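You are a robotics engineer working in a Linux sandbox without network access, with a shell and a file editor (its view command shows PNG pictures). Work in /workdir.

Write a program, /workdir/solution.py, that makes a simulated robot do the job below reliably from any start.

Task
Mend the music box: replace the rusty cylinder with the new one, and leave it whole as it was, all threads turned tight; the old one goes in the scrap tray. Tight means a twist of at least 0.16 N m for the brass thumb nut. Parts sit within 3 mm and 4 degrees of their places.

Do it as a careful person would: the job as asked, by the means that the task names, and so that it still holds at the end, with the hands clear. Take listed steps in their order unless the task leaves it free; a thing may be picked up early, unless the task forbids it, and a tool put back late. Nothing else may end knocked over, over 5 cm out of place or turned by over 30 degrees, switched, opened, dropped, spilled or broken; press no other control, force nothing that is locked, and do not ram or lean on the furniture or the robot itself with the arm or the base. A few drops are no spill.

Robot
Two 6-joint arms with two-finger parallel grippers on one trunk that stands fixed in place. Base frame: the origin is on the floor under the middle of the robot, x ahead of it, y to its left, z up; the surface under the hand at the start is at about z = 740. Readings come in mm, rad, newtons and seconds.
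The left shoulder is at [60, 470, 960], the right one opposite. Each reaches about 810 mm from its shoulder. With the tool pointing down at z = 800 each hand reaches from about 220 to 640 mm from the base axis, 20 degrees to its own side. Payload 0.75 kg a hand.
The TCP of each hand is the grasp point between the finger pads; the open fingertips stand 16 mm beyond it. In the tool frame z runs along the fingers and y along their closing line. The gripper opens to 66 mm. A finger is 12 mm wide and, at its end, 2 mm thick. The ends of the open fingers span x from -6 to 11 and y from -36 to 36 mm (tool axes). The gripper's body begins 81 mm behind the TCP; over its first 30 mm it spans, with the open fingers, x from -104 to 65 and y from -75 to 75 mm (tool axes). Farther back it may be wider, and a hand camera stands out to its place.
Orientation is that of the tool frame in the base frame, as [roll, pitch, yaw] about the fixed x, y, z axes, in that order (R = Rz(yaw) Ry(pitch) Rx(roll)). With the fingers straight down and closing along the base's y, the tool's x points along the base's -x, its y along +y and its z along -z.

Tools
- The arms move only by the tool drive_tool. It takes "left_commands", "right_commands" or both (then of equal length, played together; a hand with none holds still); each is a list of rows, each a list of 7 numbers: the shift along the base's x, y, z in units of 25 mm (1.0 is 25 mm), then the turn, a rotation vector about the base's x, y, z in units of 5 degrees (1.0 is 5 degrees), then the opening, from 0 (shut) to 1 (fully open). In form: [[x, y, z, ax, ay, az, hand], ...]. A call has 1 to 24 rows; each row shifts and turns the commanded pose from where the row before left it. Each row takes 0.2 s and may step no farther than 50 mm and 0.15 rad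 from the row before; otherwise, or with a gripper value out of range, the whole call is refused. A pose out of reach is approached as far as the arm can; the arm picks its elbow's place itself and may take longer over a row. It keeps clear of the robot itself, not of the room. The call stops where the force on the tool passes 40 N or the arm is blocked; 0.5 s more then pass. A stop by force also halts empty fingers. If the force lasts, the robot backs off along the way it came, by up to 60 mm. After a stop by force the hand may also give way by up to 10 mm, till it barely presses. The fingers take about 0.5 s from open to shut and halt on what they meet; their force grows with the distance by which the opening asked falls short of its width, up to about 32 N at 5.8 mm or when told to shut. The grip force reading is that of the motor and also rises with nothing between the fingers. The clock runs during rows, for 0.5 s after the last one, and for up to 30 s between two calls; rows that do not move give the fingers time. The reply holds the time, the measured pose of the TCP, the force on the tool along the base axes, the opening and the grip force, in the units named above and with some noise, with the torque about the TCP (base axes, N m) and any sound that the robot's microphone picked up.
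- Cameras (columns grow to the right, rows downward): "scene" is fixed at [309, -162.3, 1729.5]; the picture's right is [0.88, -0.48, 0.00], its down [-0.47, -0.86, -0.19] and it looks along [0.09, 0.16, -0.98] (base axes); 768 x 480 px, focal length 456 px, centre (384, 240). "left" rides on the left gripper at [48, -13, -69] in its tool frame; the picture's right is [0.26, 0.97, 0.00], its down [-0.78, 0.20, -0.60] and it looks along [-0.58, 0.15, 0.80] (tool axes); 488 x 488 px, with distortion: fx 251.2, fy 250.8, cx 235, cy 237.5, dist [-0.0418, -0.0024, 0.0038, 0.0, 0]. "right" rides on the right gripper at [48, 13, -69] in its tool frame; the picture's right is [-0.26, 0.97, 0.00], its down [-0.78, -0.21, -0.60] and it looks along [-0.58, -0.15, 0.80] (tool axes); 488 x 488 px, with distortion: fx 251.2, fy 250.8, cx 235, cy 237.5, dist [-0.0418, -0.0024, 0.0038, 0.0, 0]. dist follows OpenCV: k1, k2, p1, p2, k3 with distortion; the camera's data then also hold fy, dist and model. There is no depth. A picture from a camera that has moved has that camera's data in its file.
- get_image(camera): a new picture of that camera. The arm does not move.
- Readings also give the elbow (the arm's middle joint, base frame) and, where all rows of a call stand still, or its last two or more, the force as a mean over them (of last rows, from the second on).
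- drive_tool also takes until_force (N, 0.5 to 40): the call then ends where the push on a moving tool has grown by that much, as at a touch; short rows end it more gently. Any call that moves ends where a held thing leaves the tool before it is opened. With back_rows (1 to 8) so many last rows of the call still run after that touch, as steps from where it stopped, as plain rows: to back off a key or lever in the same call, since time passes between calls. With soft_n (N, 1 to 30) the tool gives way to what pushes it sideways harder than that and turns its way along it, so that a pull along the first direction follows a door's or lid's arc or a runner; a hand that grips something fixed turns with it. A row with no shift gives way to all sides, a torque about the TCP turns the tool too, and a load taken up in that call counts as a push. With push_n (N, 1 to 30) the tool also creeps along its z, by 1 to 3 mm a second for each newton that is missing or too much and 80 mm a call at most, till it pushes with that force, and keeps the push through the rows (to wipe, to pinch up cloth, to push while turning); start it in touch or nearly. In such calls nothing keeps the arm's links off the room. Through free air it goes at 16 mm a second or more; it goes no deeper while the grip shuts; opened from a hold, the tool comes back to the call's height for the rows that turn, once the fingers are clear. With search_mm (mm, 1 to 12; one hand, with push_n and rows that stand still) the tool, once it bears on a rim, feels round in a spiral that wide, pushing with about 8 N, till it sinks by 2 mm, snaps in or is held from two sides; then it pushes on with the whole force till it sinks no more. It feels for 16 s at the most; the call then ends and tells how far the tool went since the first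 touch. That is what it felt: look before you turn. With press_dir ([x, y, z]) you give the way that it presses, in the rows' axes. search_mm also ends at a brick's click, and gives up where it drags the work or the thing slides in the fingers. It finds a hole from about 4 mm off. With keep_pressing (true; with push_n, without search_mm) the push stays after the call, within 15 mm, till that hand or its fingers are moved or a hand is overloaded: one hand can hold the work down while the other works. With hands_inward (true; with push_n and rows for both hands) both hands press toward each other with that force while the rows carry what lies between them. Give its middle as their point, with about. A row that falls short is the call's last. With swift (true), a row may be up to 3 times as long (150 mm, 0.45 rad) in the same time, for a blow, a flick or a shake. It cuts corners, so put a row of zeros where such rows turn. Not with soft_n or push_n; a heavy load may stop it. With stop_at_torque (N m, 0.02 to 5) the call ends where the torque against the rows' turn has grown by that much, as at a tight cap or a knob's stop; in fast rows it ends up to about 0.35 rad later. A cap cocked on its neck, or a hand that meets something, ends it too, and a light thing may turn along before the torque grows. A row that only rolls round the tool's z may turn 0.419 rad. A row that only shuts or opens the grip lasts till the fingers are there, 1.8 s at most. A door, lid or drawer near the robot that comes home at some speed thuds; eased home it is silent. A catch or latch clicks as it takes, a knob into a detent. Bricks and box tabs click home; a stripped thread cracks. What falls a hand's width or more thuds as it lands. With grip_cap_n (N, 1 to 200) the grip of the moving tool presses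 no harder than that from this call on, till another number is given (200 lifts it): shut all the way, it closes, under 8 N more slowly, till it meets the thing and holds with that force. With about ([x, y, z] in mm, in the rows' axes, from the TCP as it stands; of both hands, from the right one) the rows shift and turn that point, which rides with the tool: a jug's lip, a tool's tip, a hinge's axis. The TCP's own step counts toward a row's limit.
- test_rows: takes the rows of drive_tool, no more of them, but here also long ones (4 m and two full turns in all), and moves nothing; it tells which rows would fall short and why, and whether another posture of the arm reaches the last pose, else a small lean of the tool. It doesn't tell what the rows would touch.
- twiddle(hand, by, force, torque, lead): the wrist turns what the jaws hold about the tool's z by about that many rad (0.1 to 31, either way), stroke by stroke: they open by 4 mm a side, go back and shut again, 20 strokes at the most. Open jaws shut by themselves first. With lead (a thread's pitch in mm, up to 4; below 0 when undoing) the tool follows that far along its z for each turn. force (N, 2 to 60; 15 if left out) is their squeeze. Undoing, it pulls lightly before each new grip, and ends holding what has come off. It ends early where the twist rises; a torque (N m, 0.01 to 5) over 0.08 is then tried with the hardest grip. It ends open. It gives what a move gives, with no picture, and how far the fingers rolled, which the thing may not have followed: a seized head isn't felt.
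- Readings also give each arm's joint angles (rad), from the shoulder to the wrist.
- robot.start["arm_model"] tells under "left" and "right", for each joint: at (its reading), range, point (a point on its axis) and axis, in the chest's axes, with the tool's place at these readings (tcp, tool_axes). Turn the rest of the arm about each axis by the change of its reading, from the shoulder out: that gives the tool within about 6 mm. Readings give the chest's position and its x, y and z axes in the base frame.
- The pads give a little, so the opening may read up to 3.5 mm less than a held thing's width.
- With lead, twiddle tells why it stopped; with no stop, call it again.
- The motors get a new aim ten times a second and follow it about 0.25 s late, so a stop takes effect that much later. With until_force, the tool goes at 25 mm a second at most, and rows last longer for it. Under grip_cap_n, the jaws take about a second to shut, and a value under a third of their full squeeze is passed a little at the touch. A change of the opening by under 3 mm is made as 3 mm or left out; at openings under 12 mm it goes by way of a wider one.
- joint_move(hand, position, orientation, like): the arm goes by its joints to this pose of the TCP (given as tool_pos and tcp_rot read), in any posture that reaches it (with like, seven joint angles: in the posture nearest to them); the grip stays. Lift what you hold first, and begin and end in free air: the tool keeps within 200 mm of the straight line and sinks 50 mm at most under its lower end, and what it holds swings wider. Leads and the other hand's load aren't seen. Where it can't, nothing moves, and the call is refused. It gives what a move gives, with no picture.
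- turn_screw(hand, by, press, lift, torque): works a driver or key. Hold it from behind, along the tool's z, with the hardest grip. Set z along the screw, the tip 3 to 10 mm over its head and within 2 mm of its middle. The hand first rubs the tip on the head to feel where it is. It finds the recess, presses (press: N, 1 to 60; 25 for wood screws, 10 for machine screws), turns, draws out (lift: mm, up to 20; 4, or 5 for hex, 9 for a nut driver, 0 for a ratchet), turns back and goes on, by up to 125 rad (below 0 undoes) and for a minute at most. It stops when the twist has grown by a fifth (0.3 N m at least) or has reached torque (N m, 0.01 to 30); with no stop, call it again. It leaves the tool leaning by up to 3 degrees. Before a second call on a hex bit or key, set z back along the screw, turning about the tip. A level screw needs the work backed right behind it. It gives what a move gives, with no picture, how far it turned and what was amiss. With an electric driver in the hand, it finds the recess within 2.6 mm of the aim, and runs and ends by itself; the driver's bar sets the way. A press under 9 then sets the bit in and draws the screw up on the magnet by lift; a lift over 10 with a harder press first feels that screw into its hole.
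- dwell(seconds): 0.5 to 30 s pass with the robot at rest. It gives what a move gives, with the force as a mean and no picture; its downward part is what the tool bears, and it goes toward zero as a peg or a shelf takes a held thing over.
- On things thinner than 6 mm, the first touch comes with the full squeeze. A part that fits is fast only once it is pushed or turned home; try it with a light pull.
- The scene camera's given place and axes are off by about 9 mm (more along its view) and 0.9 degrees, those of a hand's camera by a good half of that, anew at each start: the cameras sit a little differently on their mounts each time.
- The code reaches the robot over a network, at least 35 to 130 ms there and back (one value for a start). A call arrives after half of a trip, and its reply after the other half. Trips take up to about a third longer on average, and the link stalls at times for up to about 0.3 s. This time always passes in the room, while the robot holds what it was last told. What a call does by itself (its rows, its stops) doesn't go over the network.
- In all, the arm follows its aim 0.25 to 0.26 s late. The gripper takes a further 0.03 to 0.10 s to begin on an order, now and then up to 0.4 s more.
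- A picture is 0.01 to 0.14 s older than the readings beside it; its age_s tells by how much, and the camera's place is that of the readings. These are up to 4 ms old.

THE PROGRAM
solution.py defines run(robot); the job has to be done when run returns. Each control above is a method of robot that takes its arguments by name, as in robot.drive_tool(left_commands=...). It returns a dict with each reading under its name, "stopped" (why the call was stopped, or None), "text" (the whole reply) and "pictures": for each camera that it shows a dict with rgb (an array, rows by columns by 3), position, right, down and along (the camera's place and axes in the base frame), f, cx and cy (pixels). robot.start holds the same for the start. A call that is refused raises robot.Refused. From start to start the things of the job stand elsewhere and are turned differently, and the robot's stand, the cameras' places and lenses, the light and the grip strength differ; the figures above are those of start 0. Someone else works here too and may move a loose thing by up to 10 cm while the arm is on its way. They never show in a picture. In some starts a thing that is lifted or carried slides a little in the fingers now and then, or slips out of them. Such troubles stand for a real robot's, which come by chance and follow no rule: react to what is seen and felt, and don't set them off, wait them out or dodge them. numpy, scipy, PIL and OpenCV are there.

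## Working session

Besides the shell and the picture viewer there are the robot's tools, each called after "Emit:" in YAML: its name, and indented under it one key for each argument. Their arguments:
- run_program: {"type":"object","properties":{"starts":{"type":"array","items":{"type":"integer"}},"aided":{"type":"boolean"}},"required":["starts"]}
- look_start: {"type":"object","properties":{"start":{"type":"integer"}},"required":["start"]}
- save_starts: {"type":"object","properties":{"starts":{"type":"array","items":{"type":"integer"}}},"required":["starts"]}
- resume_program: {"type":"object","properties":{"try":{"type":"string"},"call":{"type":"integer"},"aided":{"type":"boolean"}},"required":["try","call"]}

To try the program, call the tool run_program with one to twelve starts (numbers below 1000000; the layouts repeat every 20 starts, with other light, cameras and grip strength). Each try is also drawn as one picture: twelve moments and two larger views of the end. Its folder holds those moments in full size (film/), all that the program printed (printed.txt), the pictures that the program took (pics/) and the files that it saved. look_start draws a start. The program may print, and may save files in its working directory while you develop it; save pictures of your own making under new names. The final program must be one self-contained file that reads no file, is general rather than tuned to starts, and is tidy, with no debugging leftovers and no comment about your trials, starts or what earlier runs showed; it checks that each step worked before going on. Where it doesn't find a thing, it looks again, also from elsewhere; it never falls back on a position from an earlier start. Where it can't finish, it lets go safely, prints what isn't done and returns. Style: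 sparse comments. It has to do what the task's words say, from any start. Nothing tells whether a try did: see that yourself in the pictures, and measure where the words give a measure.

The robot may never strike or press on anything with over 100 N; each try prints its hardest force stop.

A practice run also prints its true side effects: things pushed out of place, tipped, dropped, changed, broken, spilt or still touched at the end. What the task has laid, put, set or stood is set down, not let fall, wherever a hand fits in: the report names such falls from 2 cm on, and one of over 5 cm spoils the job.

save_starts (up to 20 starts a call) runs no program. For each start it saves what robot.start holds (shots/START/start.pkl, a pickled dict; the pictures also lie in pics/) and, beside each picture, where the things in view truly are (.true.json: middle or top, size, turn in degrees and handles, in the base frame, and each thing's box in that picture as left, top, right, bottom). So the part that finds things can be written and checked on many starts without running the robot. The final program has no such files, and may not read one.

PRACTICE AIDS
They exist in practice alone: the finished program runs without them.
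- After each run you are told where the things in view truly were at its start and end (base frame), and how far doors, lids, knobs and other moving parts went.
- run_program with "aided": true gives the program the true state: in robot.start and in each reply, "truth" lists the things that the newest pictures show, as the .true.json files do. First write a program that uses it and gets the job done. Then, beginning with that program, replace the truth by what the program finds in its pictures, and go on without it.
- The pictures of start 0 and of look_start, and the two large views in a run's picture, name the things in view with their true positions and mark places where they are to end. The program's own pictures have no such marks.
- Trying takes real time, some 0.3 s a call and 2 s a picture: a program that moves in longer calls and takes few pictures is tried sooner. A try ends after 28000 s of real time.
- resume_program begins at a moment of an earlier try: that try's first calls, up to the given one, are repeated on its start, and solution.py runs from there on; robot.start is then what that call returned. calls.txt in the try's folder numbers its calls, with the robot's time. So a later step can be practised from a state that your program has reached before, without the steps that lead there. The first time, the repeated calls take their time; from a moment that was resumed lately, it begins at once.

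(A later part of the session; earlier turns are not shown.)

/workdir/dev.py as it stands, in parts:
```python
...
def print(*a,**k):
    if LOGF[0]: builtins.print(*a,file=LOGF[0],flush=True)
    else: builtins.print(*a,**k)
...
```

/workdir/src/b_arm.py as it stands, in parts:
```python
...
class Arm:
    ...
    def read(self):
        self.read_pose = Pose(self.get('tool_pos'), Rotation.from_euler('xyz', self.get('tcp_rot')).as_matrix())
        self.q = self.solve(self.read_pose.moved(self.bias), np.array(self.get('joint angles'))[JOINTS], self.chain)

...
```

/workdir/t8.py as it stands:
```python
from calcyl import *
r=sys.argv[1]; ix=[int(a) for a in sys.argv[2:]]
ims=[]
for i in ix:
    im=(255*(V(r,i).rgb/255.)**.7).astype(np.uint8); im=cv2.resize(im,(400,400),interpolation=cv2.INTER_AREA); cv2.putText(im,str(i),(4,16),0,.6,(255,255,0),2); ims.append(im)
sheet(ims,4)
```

```bash
cd /workdir; cat > tr.py <<'E'
"""trace of a run's log without the noise: python3 tr.py RUN [from] [n]"""
import sys,glob,re
L=open(glob.glob(f'/workdir/runs/{sys.argv[1]}*')[0]+'/log.txt').read().split('\n'); out=[]
for i,l in enumerate(L):
    if l.startswith(('! found','! mishap',' > pick',' > put',' > seat',' < creep','FAILED','== ')) or 'stopped' in l: out.append(l[:120])
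    elif l.startswith(' > reach_for'): out.append(l)
    elif l.startswith('  look'): v=l.split()[1]
    elif l.startswith(' > lift') : out.append(' > lift '+v+' '+[x for x in L[:i] if re.match(r'  c\d',x)][-1][:90])
a=int(sys.argv[2]) if len(sys.argv)>2 else 0; n=int(sys.argv[3]) if len(sys.argv)>3 else 60
print('\n'.join(out[a:a+n]))
E
python3 tr.py 043
```

```text
! found bridge [110.98 197.97 757.65] tilt 180
 > pick l bridge 
 > reach_for l bridge  
 < creep left 0.1
 > lift v66   c406 t528 l n1 p  111.3  197.0  764.1 tilt 0.2 q5  1.97 op 11.4 F  -0.5  -0.2   3.8 Tz  
 > put l bridge [ 70.6 324.4 777.4]
 < creep left -5.0
! found bridge [ 70.61 320.75 755.  ] tilt 108
 > pick l bridge 
 > reach_for l bridge  
 < creep left 0.9
 > lift v74   c447 t599 l n1 p   68.9  311.9  767.8 tilt 5.6 q5 -2.81 op 9.1 F  -5.0   2.4   5.4 Tz  0
 > put l bridge [113.4 334.8 755.5]
 < creep left 0.2
! found bridge [ 91.18 325.75 755.  ] tilt 108
 > pick l bridge 
 > reach_for l bridge  
 < creep left 0.4
 > lift v82   c491 t677 l n1 p   83.7  323.1  767.3 tilt 5.0 q5 -0.79 op 9.5 F  -4.6   1.7   7.9 Tz -0
 > put l bridge [122.2 333.1 755.5]
 < creep left 0.0
! found bridge [145.13 330.4  755.  ] tilt 108
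 > pick l bridge 
 > reach_for l bridge  
 < creep left 0.5
 > lift v91   c541 t786 l n1 p  152.9  329.2  767.2 tilt 5.7 q5 -1.43 op 9.5 F  -3.0  -0.3   6.3 Tz -0
 > put l bridge [113.2 335.1 755.5]
 < creep left -0.1
! found bridge [ 90.94 325.14 755.  ] tilt 108
 > pick l bridge 
 > reach_for l bridge  
 < creep left -0.3
 > lift v99   c585 t862 l n1 p   84.4  323.3  766.4 tilt 5.4 q5 -0.73 op 8.4 F  -4.5   2.3   6.3 Tz  0
 > put l bridge [134.2 333.2 755.5]
! mishap in bridge Failed('the left hand cannot reach [144. 331. 784.]') call 593
== checkpoint mishap2 call 593 t 883.4
 > put l bridge [134.2 333.1 755.5]
 > put l bridge [134.2 333.1 755.5]
 > put l bridge [134.2 333.1 755.5]
 > put l bridge [134.2 333.1 755.5]
 > put l bridge [134.2 333.1 755.5]
FAILED in bridge Failed('the left hand cannot reach [144. 331. 785.]') call 599
== checkpoint fail call 599 t 913.0
 > put l bridge [134.2 333.1 755.5]
 < creep left 33.1
```

```bash
cd /workdir; sed -n '/c447 /,/find l/p' runs/043_start240/log.txt | cut -c1-110; python3 t8.py 043_start240 73 74 75 76
```

```text
  c447 t599 l n1 p   68.9  311.9  767.8 tilt 5.6 q5 -2.81 op 9.1 F  -5.0   2.4   5.4 Tz  0.01 
  look v74 grid 2282 0.92 [-0.19  0.39  0.19 -0.25 -0.13  0.02]
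   fit v74 bridge   s2.0 share 0.32 n 133 d  -0.2  -0.1   1.7 |   0.2   1.4   0.1
   fit v74 bridge   s8.0 share 0.30 n 133 d  -0.2  -0.2   1.9 |   0.3   1.8   0.2
 > lift l 
  c449 t602 l n8 p   68.5  311.1  781.8 tilt 5.6 q5 -2.81 op 8.4 F   0.3   0.0  -4.0 Tz -0.03 
  c450 t602 l n1 p   68.2  313.8  791.7 tilt 5.0 q5 -2.83 op 8.4 F   3.9  -1.1  -4.2 Tz -0.02 
 > put l bridge [113.4 334.8 755.5]
 > travel l [106.2 332.4 803.3]
  c451 t612 l n7 p   69.6  312.9  876.5 tilt 5.4 q5 -2.84 op 8.4 F   0.2   0.2  -4.6 Tz -0.02 
  c452 t618 l n24 p   89.0  325.0  876.5 tilt 18.4 q5 -0.34 op 8.4 F  -4.3   1.5  -2.8 Tz  0.03 
  c453 t623 l n24 p  106.5  332.7  876.4 tilt 35.8 q5  2.10 op 8.4 F  -1.3   0.7  -0.4 Tz -0.05 
  c454 t625 l n6 p  104.0  332.5  802.0 tilt 35.7 q5  2.05 op 8.4 F   1.3  -0.4  -0.4 Tz  0.01 
  look v75 grid 1486 0.88 [ 0.73  0.55 -0.31 -0.2   0.41  0.06]
   fit v75 bridge   s2.0 share 0.33 n 125 d   0.1   0.2   0.3 |   0.8   0.3  -0.6
   fit v75 bridge   s8.0 share 0.33 n 125 d   0.1   0.3   0.3 |   0.9   0.3  -0.7
  c456 t627 l n6 p  110.4  331.7  789.1 tilt 35.1 q5  2.05 op 8.4 F  -3.3  -0.1  -0.6 Tz -0.04 
 > creep l [106.4 332.3 778.5]
  c457 t627 l n1 p  109.4  332.4  786.2 tilt 34.9 q5  2.05 op 8.4 F   2.2  -0.7  -0.6 Tz -0.02 
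  c458 t628 l n1 p  108.6  332.9  784.6 tilt 35.0 q5  2.04 op 8.4 F   0.0   0.3  -0.6 Tz  0.06 
  c459 t629 l n1 p  107.1  332.9  783.4 tilt 35.3 q5  2.04 op 8.4 F   1.7  -0.5  -0.9 Tz -0.02 
  c460 t630 l n1 p  106.3  332.9  781.2 tilt 35.5 q5  2.04 op 8.4 F  -1.7   0.7  -0.1 Tz  0.01 
  c461 t630 l n1 p  106.5  332.9  780.8 tilt 35.4 q5  2.04 op 8.4 F   0.4  -0.6  -0.2 Tz -0.04 
  c462 t631 l n1 p  106.1  332.3  779.3 tilt 35.4 q5  2.04 op 8.4 F   0.8   0.1   0.8 Tz -0.07 
  c463 t632 l n1 p  106.0  332.3  779.2 tilt 35.4 q5  2.04 op 8.4 F  -0.4  -0.3   0.3 Tz -0.09 
  c464 t633 l n1 p  105.9  332.1  778.6 tilt 35.4 q5  2.04 op 8.4 F   0.1   1.6   2.2 Tz -0.05 
  c465 t634 l n1 p  106.0  332.1  778.6 tilt 35.4 q5  2.04 op 8.4 F  -0.6   0.9   5.8 Tz -0.09 
  c466 t634 l n1 p  106.0  332.1  778.6 tilt 35.4 q5  2.04 op 8.4 F  -1.4   1.0   5.3 Tz -0.04 
 < creep left 0.2
  c467 t635 l n1 p  106.0  332.0  777.7 tilt 35.5 q5  2.04 op 15.6 F  -1.9  -0.2   0.2 Tz -0.02 
  c468 t637 l n6 p  115.8  336.0  779.0 tilt 35.5 q5  2.05 op 15.6 F  -5.7   0.8   1.4 Tz  0.03 
 > let_go l bridge
  c469 t638 l n1 p  115.9  336.0  779.0 tilt 35.5 q5  2.05 op 15.6 F  -6.1   0.7   1.2 Tz  0.02 
  c470 t639 l n5 p  135.2  344.8  807.0 tilt 35.7 q5  2.07 op 15.6 F  -6.1   0.4  -0.1 Tz  0.03 
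  c471 t640 l n1 p  149.6  350.0  827.1 tilt 35.8 q5  2.10 op 66.1 F  -7.0  -0.8   0.2 Tz  0.03 
  look v76 grid 1566 0.95 [ 0.44  0.24  0.12 -0.02  0.11 -0.1 ]
 > find l bridge   
```

View /workdir/v/o1.png

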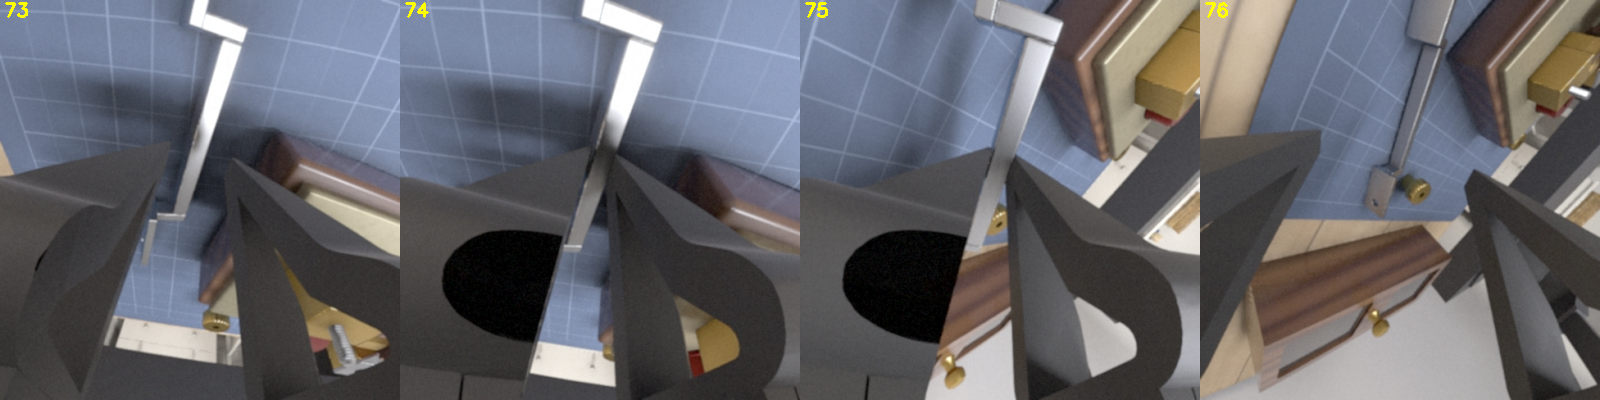

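```bash
cd /workdir; ls; wc -l src/*.py; cat res.txt; cat sol_res.py
```

```text
__pycache__
an1.py
an2.py
an3.py
an4.py
an5.py
an6.py
an7.py
an8.py
an9.py
build.py
cal.pkl
cal2.pkl
calcyl.py
chaos.py
dev.py
digest.py
droptest.py
dry.py
ed.py
ex.py
final_040.py
flow.py
geo.py
grid.py
inhand.py
kin.py
lay.py
meas.py
mont.py
nut205.pkl
pics
res.txt
runs
shots
show.py
sol_chaos.py
sol_full.py
sol_res.py
solution.py
src
src_bak020
src_bak028
src_bak031
src_bak039
src_bak041
start0
t1.py
t2.py
t20.py
t21.py
t22.py
t23.py
t24.py
t25.py
t26.py
t27.py
t28.py
t3.py
t30.py
t31.py
t32.py
t33.py
t34.py
t4.py
t5.py
t6.py
t7.py
t8.py
t9.py
t_mask.py
tr.py
v
  260 src/a_base.py
  381 src/b_arm.py
  269 src/c_sight.py
   92 src/d_parts.py
  513 src/e_bench.py
  434 src/f_job.py
 1949 total
039_start240 1 nut1 bridge
import sys; sys.path.insert(0,'/workdir')
from dev import *
def run(robot):
    tofile(); r,n,after,until=open('/workdir/res.txt').read().split()
    j=unck(f'{r}*/ck_mishap{n}.pkl',robot)
    play(j,after,until)
```

```bash
cd /workdir; cat src/e_bench.py
```

```text
# A way to hold a part: the tool's pose in the part's axes, the width held, the opening to go round it,
# and how the closing pads will turn the part.
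Grip = collections.namedtuple('Grip', 'cost tool width opening skew', defaults=[Pose()])


class Part:
    """A loose thing. It lies by itself or rides with a carrier: a hand or another part."""

    def __init__(self, name, shape, period, seat=None, rests=(Pose(),), loose=(0, 1, 0)):
        """period: the yaw after which it looks the same; loose: how it can turn between the pads."""
        self.name, self.shape, self.period, self.seat, self.rests = name, shape, period, seat, rests
        self.loose = np.r_[1, 0, 1, loose]
        self.lever = np.abs(shape.skin[:, 0]).max()
        self.middle = (shape.skin[:, 2].min() + shape.skin[:, 2].max()) / 2 * UP
        self.carrier = self.local = self.grip = None
        self.lost, self.least_share = False, 0.33

    @property
    def pose(self):
        return self.carrier.pose * self.local if self.carrier else self.local

    @property
    def as_held(self):
        return self.grip._replace(cost=0, tool=self.local.inv())

    def set(self, pose, carrier=None):
        self.carrier, self.local = carrier, carrier.pose.inv() * pose if carrier else pose

    def spread(self, size, play=0.0):
        """Freedom to shift by size on its support, and by play off it."""
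        turns = np.array([play * (self.shape is not CYLINDER), play, size]) / max(self.lever, 25)
        return np.r_[size, size, play, turns]

    def apart(self, a, b):
        if not self.period:
            return np.linalg.norm(a([0 * UP, 2 * self.middle]) - b([0 * UP, 2 * self.middle]), axis=1).max()
        return np.linalg.norm(a(self.shape.skin) - b(self.shape.skin), axis=1).max()


def backed(pose, distance):
    return pose * Pose((0, 0, -distance))


def colours(views, points):
    return np.vstack([view.sample(uv)[view.sees(uv)] for view in views for uv in [view.project(points)]])


def drum_hue(views, pose):
    """About 0.2 for rust and 0.6 for brass."""
    c = colours(views, pose(list(itertools.product(range(-28, 39, 6), (-6, 0, 6), [0]))))
    return np.median(np.arctan2(c[:, 1] - c[:, 2], c[:, 0] - c[:, 2])) if len(c) else np.pi


class Bench:
    """What is known of the things on the board, and how the hands get about among them."""

    def __init__(self, robot):
        self.cell = Cell(robot)
        self.case = Part('case', CASE, 2 * np.pi)
        self.cover = Part('cover', COVER, np.pi, COVER_SEAT, loose=(1, 1, 1))
        self.bridge = Part('bridge', BRIDGE, np.pi, BRIDGE_SEAT, BRIDGE_RESTS)
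        self.nuts = [Part('thumb nut', NUT, 0, seat, NUT_RESTS, (0, 0, 0)) for seat in NUT_SEATS]
        self.old, self.new = [Part(f'{age} cylinder', CYLINDER, 2 * np.pi, CYLINDER_SEAT, [LYING])
                              for age in ('rusty', 'new')]
        self.tray = Part('scrap tray', TRAY, np.pi)
        self.parts = [self.case, self.cover, self.bridge, *self.nuts, self.old, self.new, self.tray]
        self.overviews, self.bad_spots, self.busy = [], [], None

    def others(self, *without):
        return [(p.shape, p.pose) for p in self.parts if p.local and not p.lost and p not in without]

    def things(self, *without):
        return [(FITTINGS, Pose()), (BACKDROP, Pose()), (TRUNK, self.cell.base)] + self.others(*without)

    def group(self, part):
        """The part with all that moves along with it."""
        root = self.case if part.carrier is self.case else part
        return [p for p in self.parts if root in (p, p.carrier)]

    def held(self, arm):
        return next((p for p in self.parts if p.carrier is arm), None)

    def nearest_arm(self, point):
        return min(self.cell.arms, key=lambda arm: np.linalg.norm(arm.foot - point[:2]))

    def fit(self, part, views, guess, spread, frame=None):
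        along = [p for p in self.group(part) if p is not part and part in (self.case, self.cover)]
        things = [(p.shape, guess * part.pose.inv() * p.pose) for p in along] + self.others(part, *along)
        frame = frame or flat(*guess(part.middle), guess.yaw)
        return Fit(views, part.shape, guess, spread, things + [(FITTINGS, Pose())], frame)

    def floor(self, part, point):
        """The level on which a part would lie there: table, board or tray."""
        if part.seat and self.tray.local and np.all(np.abs(self.tray.pose.inv()(point)[:2]) < (92, 52)):
            return MAT_Z + TRAY_FLOOR
        return ground(point)

    def guesses(self, part, views, centre, radius):
        """Level poses in which a part might lie near centre: on the board, on the case or in its seat."""
        others, box = self.others(*self.group(part)), (centre[:2] - radius, centre[:2] + radius)
        levels, floor, guesses = [0], self.floor(part, centre), []
        if part is self.cover:
            levels = [0, COVER_SEAT.p[2]] if self.case.local else [COVER_SEAT.p[2]]
        if part.seat and self.case.local and CASE.distance(self.case.pose.inv()([centre]))[0] < radius + 30:
            levels += CASE_LEVELS if part in self.nuts else ()
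            seat = self.case.pose * part.seat.raised(6.5 * (part in self.nuts))
            guesses += [seat] if np.abs(seat.p - centre)[:2].max() < radius + 15 else []
        for level in levels:
            found = scan(views, part.shape, [rest.raised(floor + level) for rest in part.rests], *box, part.period,
                         others)[:12]
            found += [guess * flat(0, 0, 0, np.pi) for guess in found[:2] if part.period > np.pi]
            guesses += [guess.raised(self.floor(part, guess.p) - floor) for guess in found
                        if not level or not self.case.local or clearance([(part.shape, guess)], others) < 4]
        if part is self.new:
            guesses += [flat(*cradle, yaw) for cradle in CRADLES for yaw in (-np.pi / 2, np.pi / 2)
                        if np.abs(cradle - centre)[:2].max() < radius + 15]
        return [guess for guess in guesses if clearance([(part.shape, guess)], others) > -7]

    def search_askew(self, part, views, centre, radius, hints):
        """Matches for a part that leans on something. As they are free to turn, they count for a little less."""
        things, fits = self.things(part), []

        def gap(pose):
            return min(clearance([(part.shape, pose)], things), headroom([(part.shape, pose)]))

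        found = scan(views[-1:], part.shape, [pose.raised(MAT_Z) for pose in LEANING[part.shape]],
                     centre[:2] - radius, centre[:2] + radius, part.period, self.others(part), 4)
        found = [guess for guess in found[:50] if abs(gap(guess)) < 16][:10]
        for guess in [*hints, *found, *(guess * flat(0, 0, 0, np.pi) for guess in found[:3] if part.period > np.pi)]:
            sight = unit(views[-1].pose.p - guess(part.middle))
            across = unit(np.cross(sight, guess.R[:, 0]))
            fit = self.fit(part, views, guess, (5, 5, 12, 0.15 * (part.shape is not CYLINDER), 0.12, 0.05),
                           Pose(guess(part.middle), np.c_[np.cross(across, sight), across, sight]))
            fit.share -= 0.05
            fits += [fit] if abs(gap(fit.pose)) < 7 else []
        return fits

    def search(self, part, views, centre, radius, hints=()):
        """Matches for a part near centre, the best first, one for each place."""
        def merit(fit):
            return fit.share * min(fit.count / (0.45 * len(part.shape.points)), 1)

        guesses = self.guesses(part, views, centre, radius) if views else []
        fits = [self.fit(part, views, guess, part.spread(5)) for guess in guesses]
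        if views and part.local and part.shape in LEANING and all(merit(f) < 0.47 for f in fits):
            fits += self.search_askew(part, views, centre, min(radius, 130), hints)
        if part.shape is CYLINDER:
            fits = [f for f in fits if abs(drum_hue(views, f.pose) - (0.07 if part is self.old else 0.77)) < 0.35]
        taken, matches = [pose(part.middle) for shape, pose in self.others(part) if shape is part.shape], []
        for fit in sorted(fits, key=merit, reverse=True):
            if all(np.linalg.norm(fit.pose(part.middle) - point) > 18 for point in taken):
                taken.append(fit.pose(part.middle))
                matches.append(fit)
        return matches

    def accept(self, part, fit, least):
        if fit.share < least or fit.count < 40:
            return False
        pose = fit.pose
        if part.local and part.period == np.pi and abs(wrap(pose.yaw - part.pose.yaw)) > np.pi / 2:
            pose = pose * flat(0, 0, 0, np.pi)
        if part.carrier is self.case:
            under = pose * part.local.inv()
            self.case.set(flat(*under.p[:2], self.case.pose.p[2], under.yaw))
        part.set(pose, part.carrier)
        part.lost = False
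        return True

    def look_at(self, arm, point, distance, turn=0.0, slant=-0.2):
        """Takes a picture in which the point lies clear of the fingers."""
        held = self.held(arm)
        movers = [(hand_shape(round(FULL_OPEN)), Pose())] + ([(held.shape, held.local)] if held else [])
        leans = sorted(np.arange(-0.2, 0.7, 0.16), key=lambda lean: abs(lean - slant))
        for more, swing, lean in itertools.product((0, 40, 80), (turn, turn / 2), leans):
            tool = hand_down((0, 0, 0), arm.bearing(point) + swing, lean)
            tool.p = point - (distance + more) * unit(tool.R @ (-0.25, 0, 1)) - tool(arm.mount().p)
            tool.p[2] = max(tool.p[2], 815 if self.case.local and not (held or self.cover.lost) else 905)
            if arm.stretch(tool) < 570 and arm.joints_for(tool) is not None and clearance(
                    [(shape, tool * at) for shape, at in movers], self.things(held)) > 18:
                arm.grip = 0.0 if held else 1.0
                self.travel(arm, tool)
                return [arm.look()]
        return []

    def examine(self, arm, part, fit):
        """Looks at a match from above and from two sides. Gives the best match there with the pictures."""
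        views = []
        for turn, slant in ((0, -0.2), (1.1, 0.28), (-1.1, 0.28)):
            point = fit.pose(part.middle)
            views += self.look_at(arm, point, 130 + 0.6 * part.lever, turn, slant)
            fit = next(iter(self.search(part, views, point, 26, [fit.pose])), None)
            if fit is None or fit.share < 0.27:
                return []
        askew = self.fit(part, views, fit.pose, part.spread(6, 10))
        askew = self.fit(part, views, askew.pose, part.spread(3, 4))
        askew.share -= 0.07
        return [(askew if askew.share > fit.share and fit.share < 0.45 else fit, views)]

    def find(self, arm, part, centre, radius, views=()):
        """Searches near centre, then all over the board, asking less as it goes on. Gives close pictures."""
        views, tried, matches = list(views), [], []
        board = sorted(itertools.product((-90, 90), range(-350, 560, 180), [MAT_Z]),
                       key=lambda place: np.linalg.norm(place - centre))
        places = [(centre, None)] * bool(views) + [(centre + (dx, dy, 0), turn) for dx, dy, turn in (
            (0, 0, 0), (40, -60, 0.6), (40, 60, -0.6), (-80, 0, 0))] + [(np.array(place), 0) for place in board]
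        for n, (place, turn) in enumerate(places):
            if turn is not None:
                arm = arm if self.held(arm) or n < 4 else self.handiest(place)
                views = views[-1:] + self.look_at(arm, place, 230 + 0.6 * part.lever, turn)
            least = max((0.41 if part.period else 0.45) - 0.025 * n, 0.33)
            for fit in self.search(part, views, place, max(radius, min(50 * n, 180)))[:3]:
                point = fit.pose(part.middle)
                if fit.share > 0.3 and all(np.linalg.norm(point - other) > 20 for other in tried):
                    tried.append(point)
                    matches += self.examine(arm if self.held(arm) else self.handiest(point), part, fit)
                for match, close in sorted(matches, key=lambda item: -item[0].share):
                    if self.accept(part, match, least):
                        return close
        raise Failed(f'the {part.name} is not to be found')

    def handiest(self, point):
        """The hand at work, unless the point lies too far from it."""
        if self.busy and np.linalg.norm(self.busy.foot - point[:2]) < 600:
            return self.busy
        return self.nearest_arm(point)

    def track(self, arm, part, size=4.0, view=None):
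        """Looks at a resting part, or at the case it sits in. Tells how far off it was thought to be."""
        part = part if part is self.cover else part.carrier or part
        view, before = view or arm.look(), part.pose
        fit = self.fit(part, [view], before, part.spread(size)).temper(part.spread(0.4))
        if fit.share < 0.4:
            wide = self.fit(part, [view], before, part.spread(14))
            fit = wide if wide.share > fit.share + 0.06 else fit
        if self.accept(part, fit, part.least_share - 0.07 * (self.held(arm) is self.cover)):
            return part.apart(part.pose, before)
        self.find(arm, part, before(part.middle) * (1, 1, 0) + MAT_Z * UP, 120, [view])
        if part.apart(part.pose, fit.pose) < 2:
            part.least_share = max(fit.share - 0.05, 0.15)
        return np.inf

    def feel(self, arm):
        part = self.held(arm)
        if part and arm.opening < part.grip.width - 5:
            part.set(part.pose)
            part.lost = True
            raise Failed(f'the {part.name} has slipped from the fingers')

    def inspect(self, arm, view):
        """Finds how the held part sits in the fingers."""
        self.feel(arm)
        part = self.held(arm)
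        fit = self.fit(part, [view], part.pose, part.loose * (2, 0, 3, 0.02, 0.05, 0.05), view.tool)
        fit.temper((0.6, 0, 4.0, 0.005, 0.008, 0.008))
        if fit.share < 0.45:
            wide = self.fit(part, [view], part.pose, part.loose * (8, 0, 8, 0.05, 0.3, 0.15), view.tool)
            fit = wide if wide.share > fit.share + 0.05 else fit
        if fit.share > 0.25:
            part.set(fit.pose, arm)

    def route(self, arm, stops, q, movers):
        """The least gap on straight ways from joints q through these poses."""
        things, least = self.things(self.held(arm)), 40.0
        for stop in stops:
            a, goal = arm.true_chain(q)[0], arm.joints_for(stop)
            n = int(max(np.linalg.norm(stop.p - a.p) / 15, np.abs(goal - q).max() / 0.12)) + 2
            for t in np.linspace(0, 1, n):
                tool = Pose(a.p + t * (stop.p - a.p), arm.true_chain(q + t * (goal - q))[0].R)
                placed = [(shape, tool * at) for shape, at in movers]
                least = min(least, clearance(placed, things, 20), headroom(placed))
            q = goal
        return least

    def travel(self, arm, goal):
        """Goes to a pose by the lowest way that keeps the hand and its load clear of everything."""
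        if arm.joints_for(goal) is None:
            raise Failed(f'the {arm.name} hand cannot reach its work')
        if self.busy not in (None, arm):
            self.retire(self.busy)
        part, start, self.busy = self.held(arm), arm.pose, arm
        movers = [(hand_shape(round(max(arm.opening, arm.grip * FULL_OPEN))), Pose())]
        movers += [(part.shape, part.local)] if part else []
        stops = [goal]
        if self.route(arm, stops, arm.q, movers) < 12:
            for level in np.arange(max(start.p[2], goal.p[2]), 1050, 12):
                stops = [self.above(arm, start, level), self.above(arm, goal, level), goal]
                if self.route(arm, stops[1:2], arm.joints_for(stops[0]), movers) > 14:
                    break
        for stop in stops:
            if np.abs(stop.minus(arm.pose) / [3, 3, 3, 0.02, 0.02, 0.02]).max() > 1:
                stopped = arm.move(stop, step=20.0 if part else 30.0)
                self.feel(arm)
                if stopped:
                    raise Failed(f'the {arm.name} hand was stopped on its way')

    def above(self, arm, pose, level):
        """The pose lifted to a level, and drawn in as far as the arm's reach asks."""
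        pose = pose.raised(level - pose.p[2])
        for _ in range(40):
            if arm.stretch(pose) < 594 and arm.joints_for(pose) is not None:
                return pose
            pose = pose.moved(np.r_[unit(arm.foot - pose.p[:2]) * (4 if arm.stretch(pose) > 400 else -4), 0])
        raise Failed(f'the {arm.name} hand finds no way')

    def retire(self, arm):
        arm.grip = 1.0
        self.travel(arm, self.cell.base * hand_down((300, 330 if arm is self.cell.left else -330, 1000), 0))

    def effort(self, arm, part, pose, grip, room=0):
        """What speaks against a grip on a part at a pose: a stretched arm, or other things close to the hand."""
        tool = pose * grip.tool
        hand = [(hand_shape(round(grip.opening + room)), tool)]
        q = arm.joints_for(tool) if arm.stretch(tool.raised(50)) < 597 and headroom(hand) > 0.5 else None
        if q is None:
            return np.inf
        gap = min(clearance(hand, self.things(part), 8), headroom(hand))
        cramp = np.maximum(0.25 - np.minimum(q - arm.limits[:, 0], arm.limits[:, 1] - q), 0).sum()
        return (max(arm.stretch(tool) - 540, 0) / 25) ** 2 + max(6 - gap, 0) ** 2 / 6 + 14 * max(-gap, 0) + 10 * cramp

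    def best_grip(self, arm, part, grips, poses, room=0):
        """The grip that costs least at all these poses of the part, with its cost."""
        least, best = np.inf, grips[0]
        for grip in sorted(grips, key=lambda grip: grip.cost):
            if grip.cost < least:
                cost = grip.cost + sum(self.effort(arm, part, pose, grip, room) for pose in poses)
                least, best = min((least, best), (cost, grip), key=lambda item: item[0])
        return least, best

    def reach_for(self, arm, part, grips, then=()):
        """Puts the open fingers round a part, looking again on the way. then: poses it is to be brought to."""
        tilt, blocked = part.pose.tilt, 0
        for _ in range(6):
            cost, grip = self.best_grip(arm, part, grips, [part.pose, *then])
            if cost > 100 or blocked > 2 or abs(part.pose.tilt - tilt) > 0.25:
                break
            arm.grip, part.grip = 1.0, grip
            self.travel(arm, self.within_reach(arm, part.pose * grip.tool, 60))
            if self.track(arm, part) > 10:
                continue
            arm.grip = grip.opening / FULL_OPEN
            arm.move(backed(part.pose * grip.tool, 26), step=12.0)
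            if self.track(arm, part, 2.0) > 5:
                continue
            roomy = self.effort(arm, part, part.pose, grip) < 5
            if self.approach(arm, part.pose * grip.tool, 13.0 if roomy else 24.0):
                return
            arm.move(backed(part.pose * grip.tool, 30), step=6.0)
            alike = [g.width == grip.width and np.abs(g.tool.R - grip.tool.R).max() < 0.15 for g in grips]
            grips, blocked = [g._replace(cost=g.cost + 8 * same) for g, same in zip(grips, alike)], blocked + 1
        raise Failed(f'the {arm.name} hand does not get round the {part.name}')

    def within_reach(self, arm, tool, distance):
        return self.above(arm, backed(tool, distance), backed(tool, distance).p[2])

    def close(self, arm, part):
        arm.set_grip(0)
        if abs(arm.opening - part.grip.width) > 3:
            arm.rest()
        return abs(arm.opening - part.grip.width) < 3

    def back_off(self, arm, opening):
        arm.set_grip(opening)
        arm.move(self.within_reach(arm, arm.pose, 35), step=12.0)
        arm.grip = 1.0
        arm.move(self.within_reach(arm, arm.pose, 25))

    def let_go(self, arm, part, pose=None, carrier=None):
        part.set(pose or part.pose, carrier)
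        self.back_off(arm, part.grip.opening)

    def pick(self, arm, part, grips, then=(), rise=25):
        for _ in range(4):
            self.reach_for(arm, part, grips, then)
            if self.close(arm, part):
                off = (arm.pose.inv() * part.pose * part.grip.tool).minus(Pose())
                part.set(arm.pose * Pose().moved(off * part.loose) * part.grip.skew * part.grip.tool.inv(), arm)
                self.inspect(arm, arm.look())
                return self.lift(arm, rise)
            self.back_off(arm, max(part.grip.opening, arm.opening + 6))
        raise Failed(f'the fingers do not close on the {part.name}')

    def lift(self, arm, rise):
        start, part = arm.pose, self.held(arm)
        for height, step in ((min(rise, 16), 3.0), (rise, 12.0)):
            if start.p[2] + height > arm.pose.p[2] + 4:
                stopped = arm.move(self.above(arm, start, start.p[2] + height), step=step)
                self.feel(arm)
                if stopped:
                    arm.move(start, step=3.0)
                    self.let_go(arm, part)
                    raise Failed(f'the {part.name} does not come free')

    def creep(self, arm, goal, way=-UP, push=3.5, guided=1.0, beyond=4.0, play=0 * UP):
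        """Goes on to a pose in short steps, till something holds the hand back by push. Tells how far is left.

        On the last, guided stretch it steers only along the direction play."""
        friction, force, left = [0.0], 0.0, (goal.p - arm.pose.p) @ way
        for _ in range(60):
            if force > push or left < -beyond:
                break
            e = goal.minus(arm.pose) - np.r_[left * way, 0, 0, 0]
            step = 0.6 * e * (np.abs(e) > [0.3, 0.3, 0.3, 0.009, 0.009, 0.003]) * (force < 2.5)
            if left <= guided:
                step = np.r_[step[:3] @ play * play, 0, 0, 0]
            stopped = arm.nudge(step + np.r_[np.clip(left / 3, 1.2, 2.5) * way, 0, 0, 0])
            self.feel(arm)
            left, before = (goal.p - arm.pose.p) @ way, left
            if stopped:
                return left
            force = -arm.force @ way - max(np.median(friction[-5:]), 0)
            if before - left > 0.8 and force < push + 3:
                friction.append(-arm.force @ way)
                force = 0.0
        if force > 2:
            arm.nudge(np.r_[(1 - force) / 2.2 * way, 0, 0, 0])
        return left

    def approach(self, arm, goal, distance=9.0):
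        """Brings the open fingers the last way to a pose; tells whether nothing was in their way."""
        return (arm.move(backed(goal, distance), step=4.0) is None
                and self.creep(arm, goal, goal.R[:, 2], 6.0, 0.0, -0.9) < 1.5)

    def clutter(self, points):
        """The share of these points at which the first pictures do not show plain wood."""
        c = colours(self.overviews, points)
        plain = (c[:, 0] > 1.08 * c[:, 2]) & (c[:, 1] > c[:, 2]) | (c[:, 1] > 240)
        return 1 - plain.sum() / max(len(c), len(points) / 2)

    def free_spot(self, part, near, turns, holds, keep_free=(), rest=None):
        """A roomy place near a point where the part can lie, and where each (arm, grips) can get at it."""
        things, skin = self.things(part) + self.bad_spots + list(keep_free), part.shape.skin
        rest = rest or part.rests[0]
        taken = np.vstack([pose(shape.skin) for shape, pose in things])
        taken = cKDTree(taken[taken[:, 2] < MAT_Z + rest(skin)[:, 2].max() + 12, :2])
        outline = skin[::len(skin) // 40]
        ranked = []
        for x, y, turn in itertools.product(range(-170, 171, 12), range(-400, 600, 12), turns):
            if all(230 < np.hypot(*(arm.foot - (x, y))) < 570 for arm, _ in holds):
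                spot = flat(x, y, ground((x, y)), part.pose.yaw + turn) * rest
                out = off_mat(spot(outline))
                if out.max() < -10 or (part is self.cover and out.min() > 12):
                    room = min(taken.query(spot(outline)[:, :2], distance_upper_bound=40)[0].min(),
                               np.abs(out).min() + 18)
                    cost = np.hypot(*(near[:2] - (x, y))) + 30 * abs(turn) + 0.3 * max(40 - room, 0) ** 2
                    ranked += [(cost, spot)] if room > 8 else []
        best = (np.inf, None)
        for cost, spot in sorted(ranked, key=lambda item: item[0]):
            cost += 1000 * self.clutter(spot(outline * (1.1, 1.1, 0))) if off_mat(spot.p) > 0 else 0
            if cost < best[0] and clearance([(part.shape, spot)], things) > 6:
                cost += 40 * sum(self.best_grip(arm, part, grips, [spot], 14)[0] for arm, grips in holds)
                best = min(best, (cost, spot), key=lambda item: item[0])
        if best[1] is None:
            raise Failed(f'there is no room to put the {part.name} down')
        return best[1]

    def put(self, arm, part, spot):
        """Sets the held part down, lets go and looks where it has come to rest."""
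        self.travel(arm, spot.raised(25) * part.local.inv())
        self.inspect(arm, arm.look())
        arm.move(spot.raised(9) * part.local.inv(), step=4.0)
        if self.creep(arm, spot * part.local.inv()) > 6:
            self.bad_spots.append((part.shape, spot))
            self.lift(arm, 25)
            raise Failed(f'something is in the way of the {part.name}')
        part.set(spot.moved(part.pose.minus(spot) * (1, 1, 0, 0, 0, 1)))
        if part is self.bridge and spot.tilt > 0.05:
            # The loosened fingers draw the tilted bridge past its balance.
            arm.set_grip(part.grip.opening)
            arm.move(arm.pose.moved(-13 * unit(arm.pose.R[:, 2] * (1, 1, 0))), step=4.0)
        self.let_go(arm, part)
        if spot.tilt < 0.05:
            self.track(arm, part)
        else:
            self.find(arm, part, spot.p, 60, [arm.look()])

    def seat(self, arm, part, entry, clear, rest=0.0, yaw=0.0):
        """Lowers the held part onto its seat in the case. It enters at height entry and comes to rest at rest."""
        def goal(height, trial=(0, 0, 0)):
            seat = flat(*trial[:2], height) * part.seat * flat(0, 0, 0, yaw + trial[2] / part.lever)
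            return self.case.pose * seat * part.local.inv()

        def check(size):
            view = arm.look()
            self.inspect(arm, view)
            return self.track(arm, self.case, size, view) < 6

        for trial in 1.1 * np.vstack([np.zeros((2, 3)), np.kron(np.eye(3)[[1, 0, 2]], [[1], [-1]])]):
            if np.linalg.norm((goal(0).p - arm.pose.p)[:2]) > 8:
                self.travel(arm, goal(clear))
                if not check(4.0):
                    continue
            arm.move(goal(entry + 13, trial), step=5.0)
            if check(2.0):
                play = self.case.pose.R[:, 0] * (part.shape is CYLINDER)
                left = self.creep(arm, goal(rest, trial), push=7.0, guided=entry - rest + 0.6, play=play)
                if left < 1.4 + (entry - rest) / 8:
                    return
                self.lift(arm, entry + 22 - rest - left)
        raise Failed(f'the {part.name} does not go into its place')

    def install(self, arm, part, entry, clear):
        """Seats the held part, lets go and looks whether it lies in its place."""
        self.seat(arm, part, entry, clear)
        self.let_go(arm, part, self.case.pose * part.seat, self.case)
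        views, case = [arm.look()], self.case
        self.accept(case, self.fit(case, views, case.pose, case.spread(2)).temper(case.spread(0.4)), 0.36)
        fit = self.fit(part, views, part.pose, part.spread(3, 4)).temper(part.spread(0.5, 0.3) + (1.5, 0, 0, 0, 0, 0))
        if fit.share < 0.3 or part.apart(fit.pose, part.pose) > 2.2:
            part.set(fit.pose)
            self.find(arm, part, part.pose.p, 40, views)
            if part.apart(part.pose, case.pose * part.seat) > 2.2:
                raise Failed(f'the {part.name} does not lie in its place')
            part.set(case.pose * part.seat, case)
```

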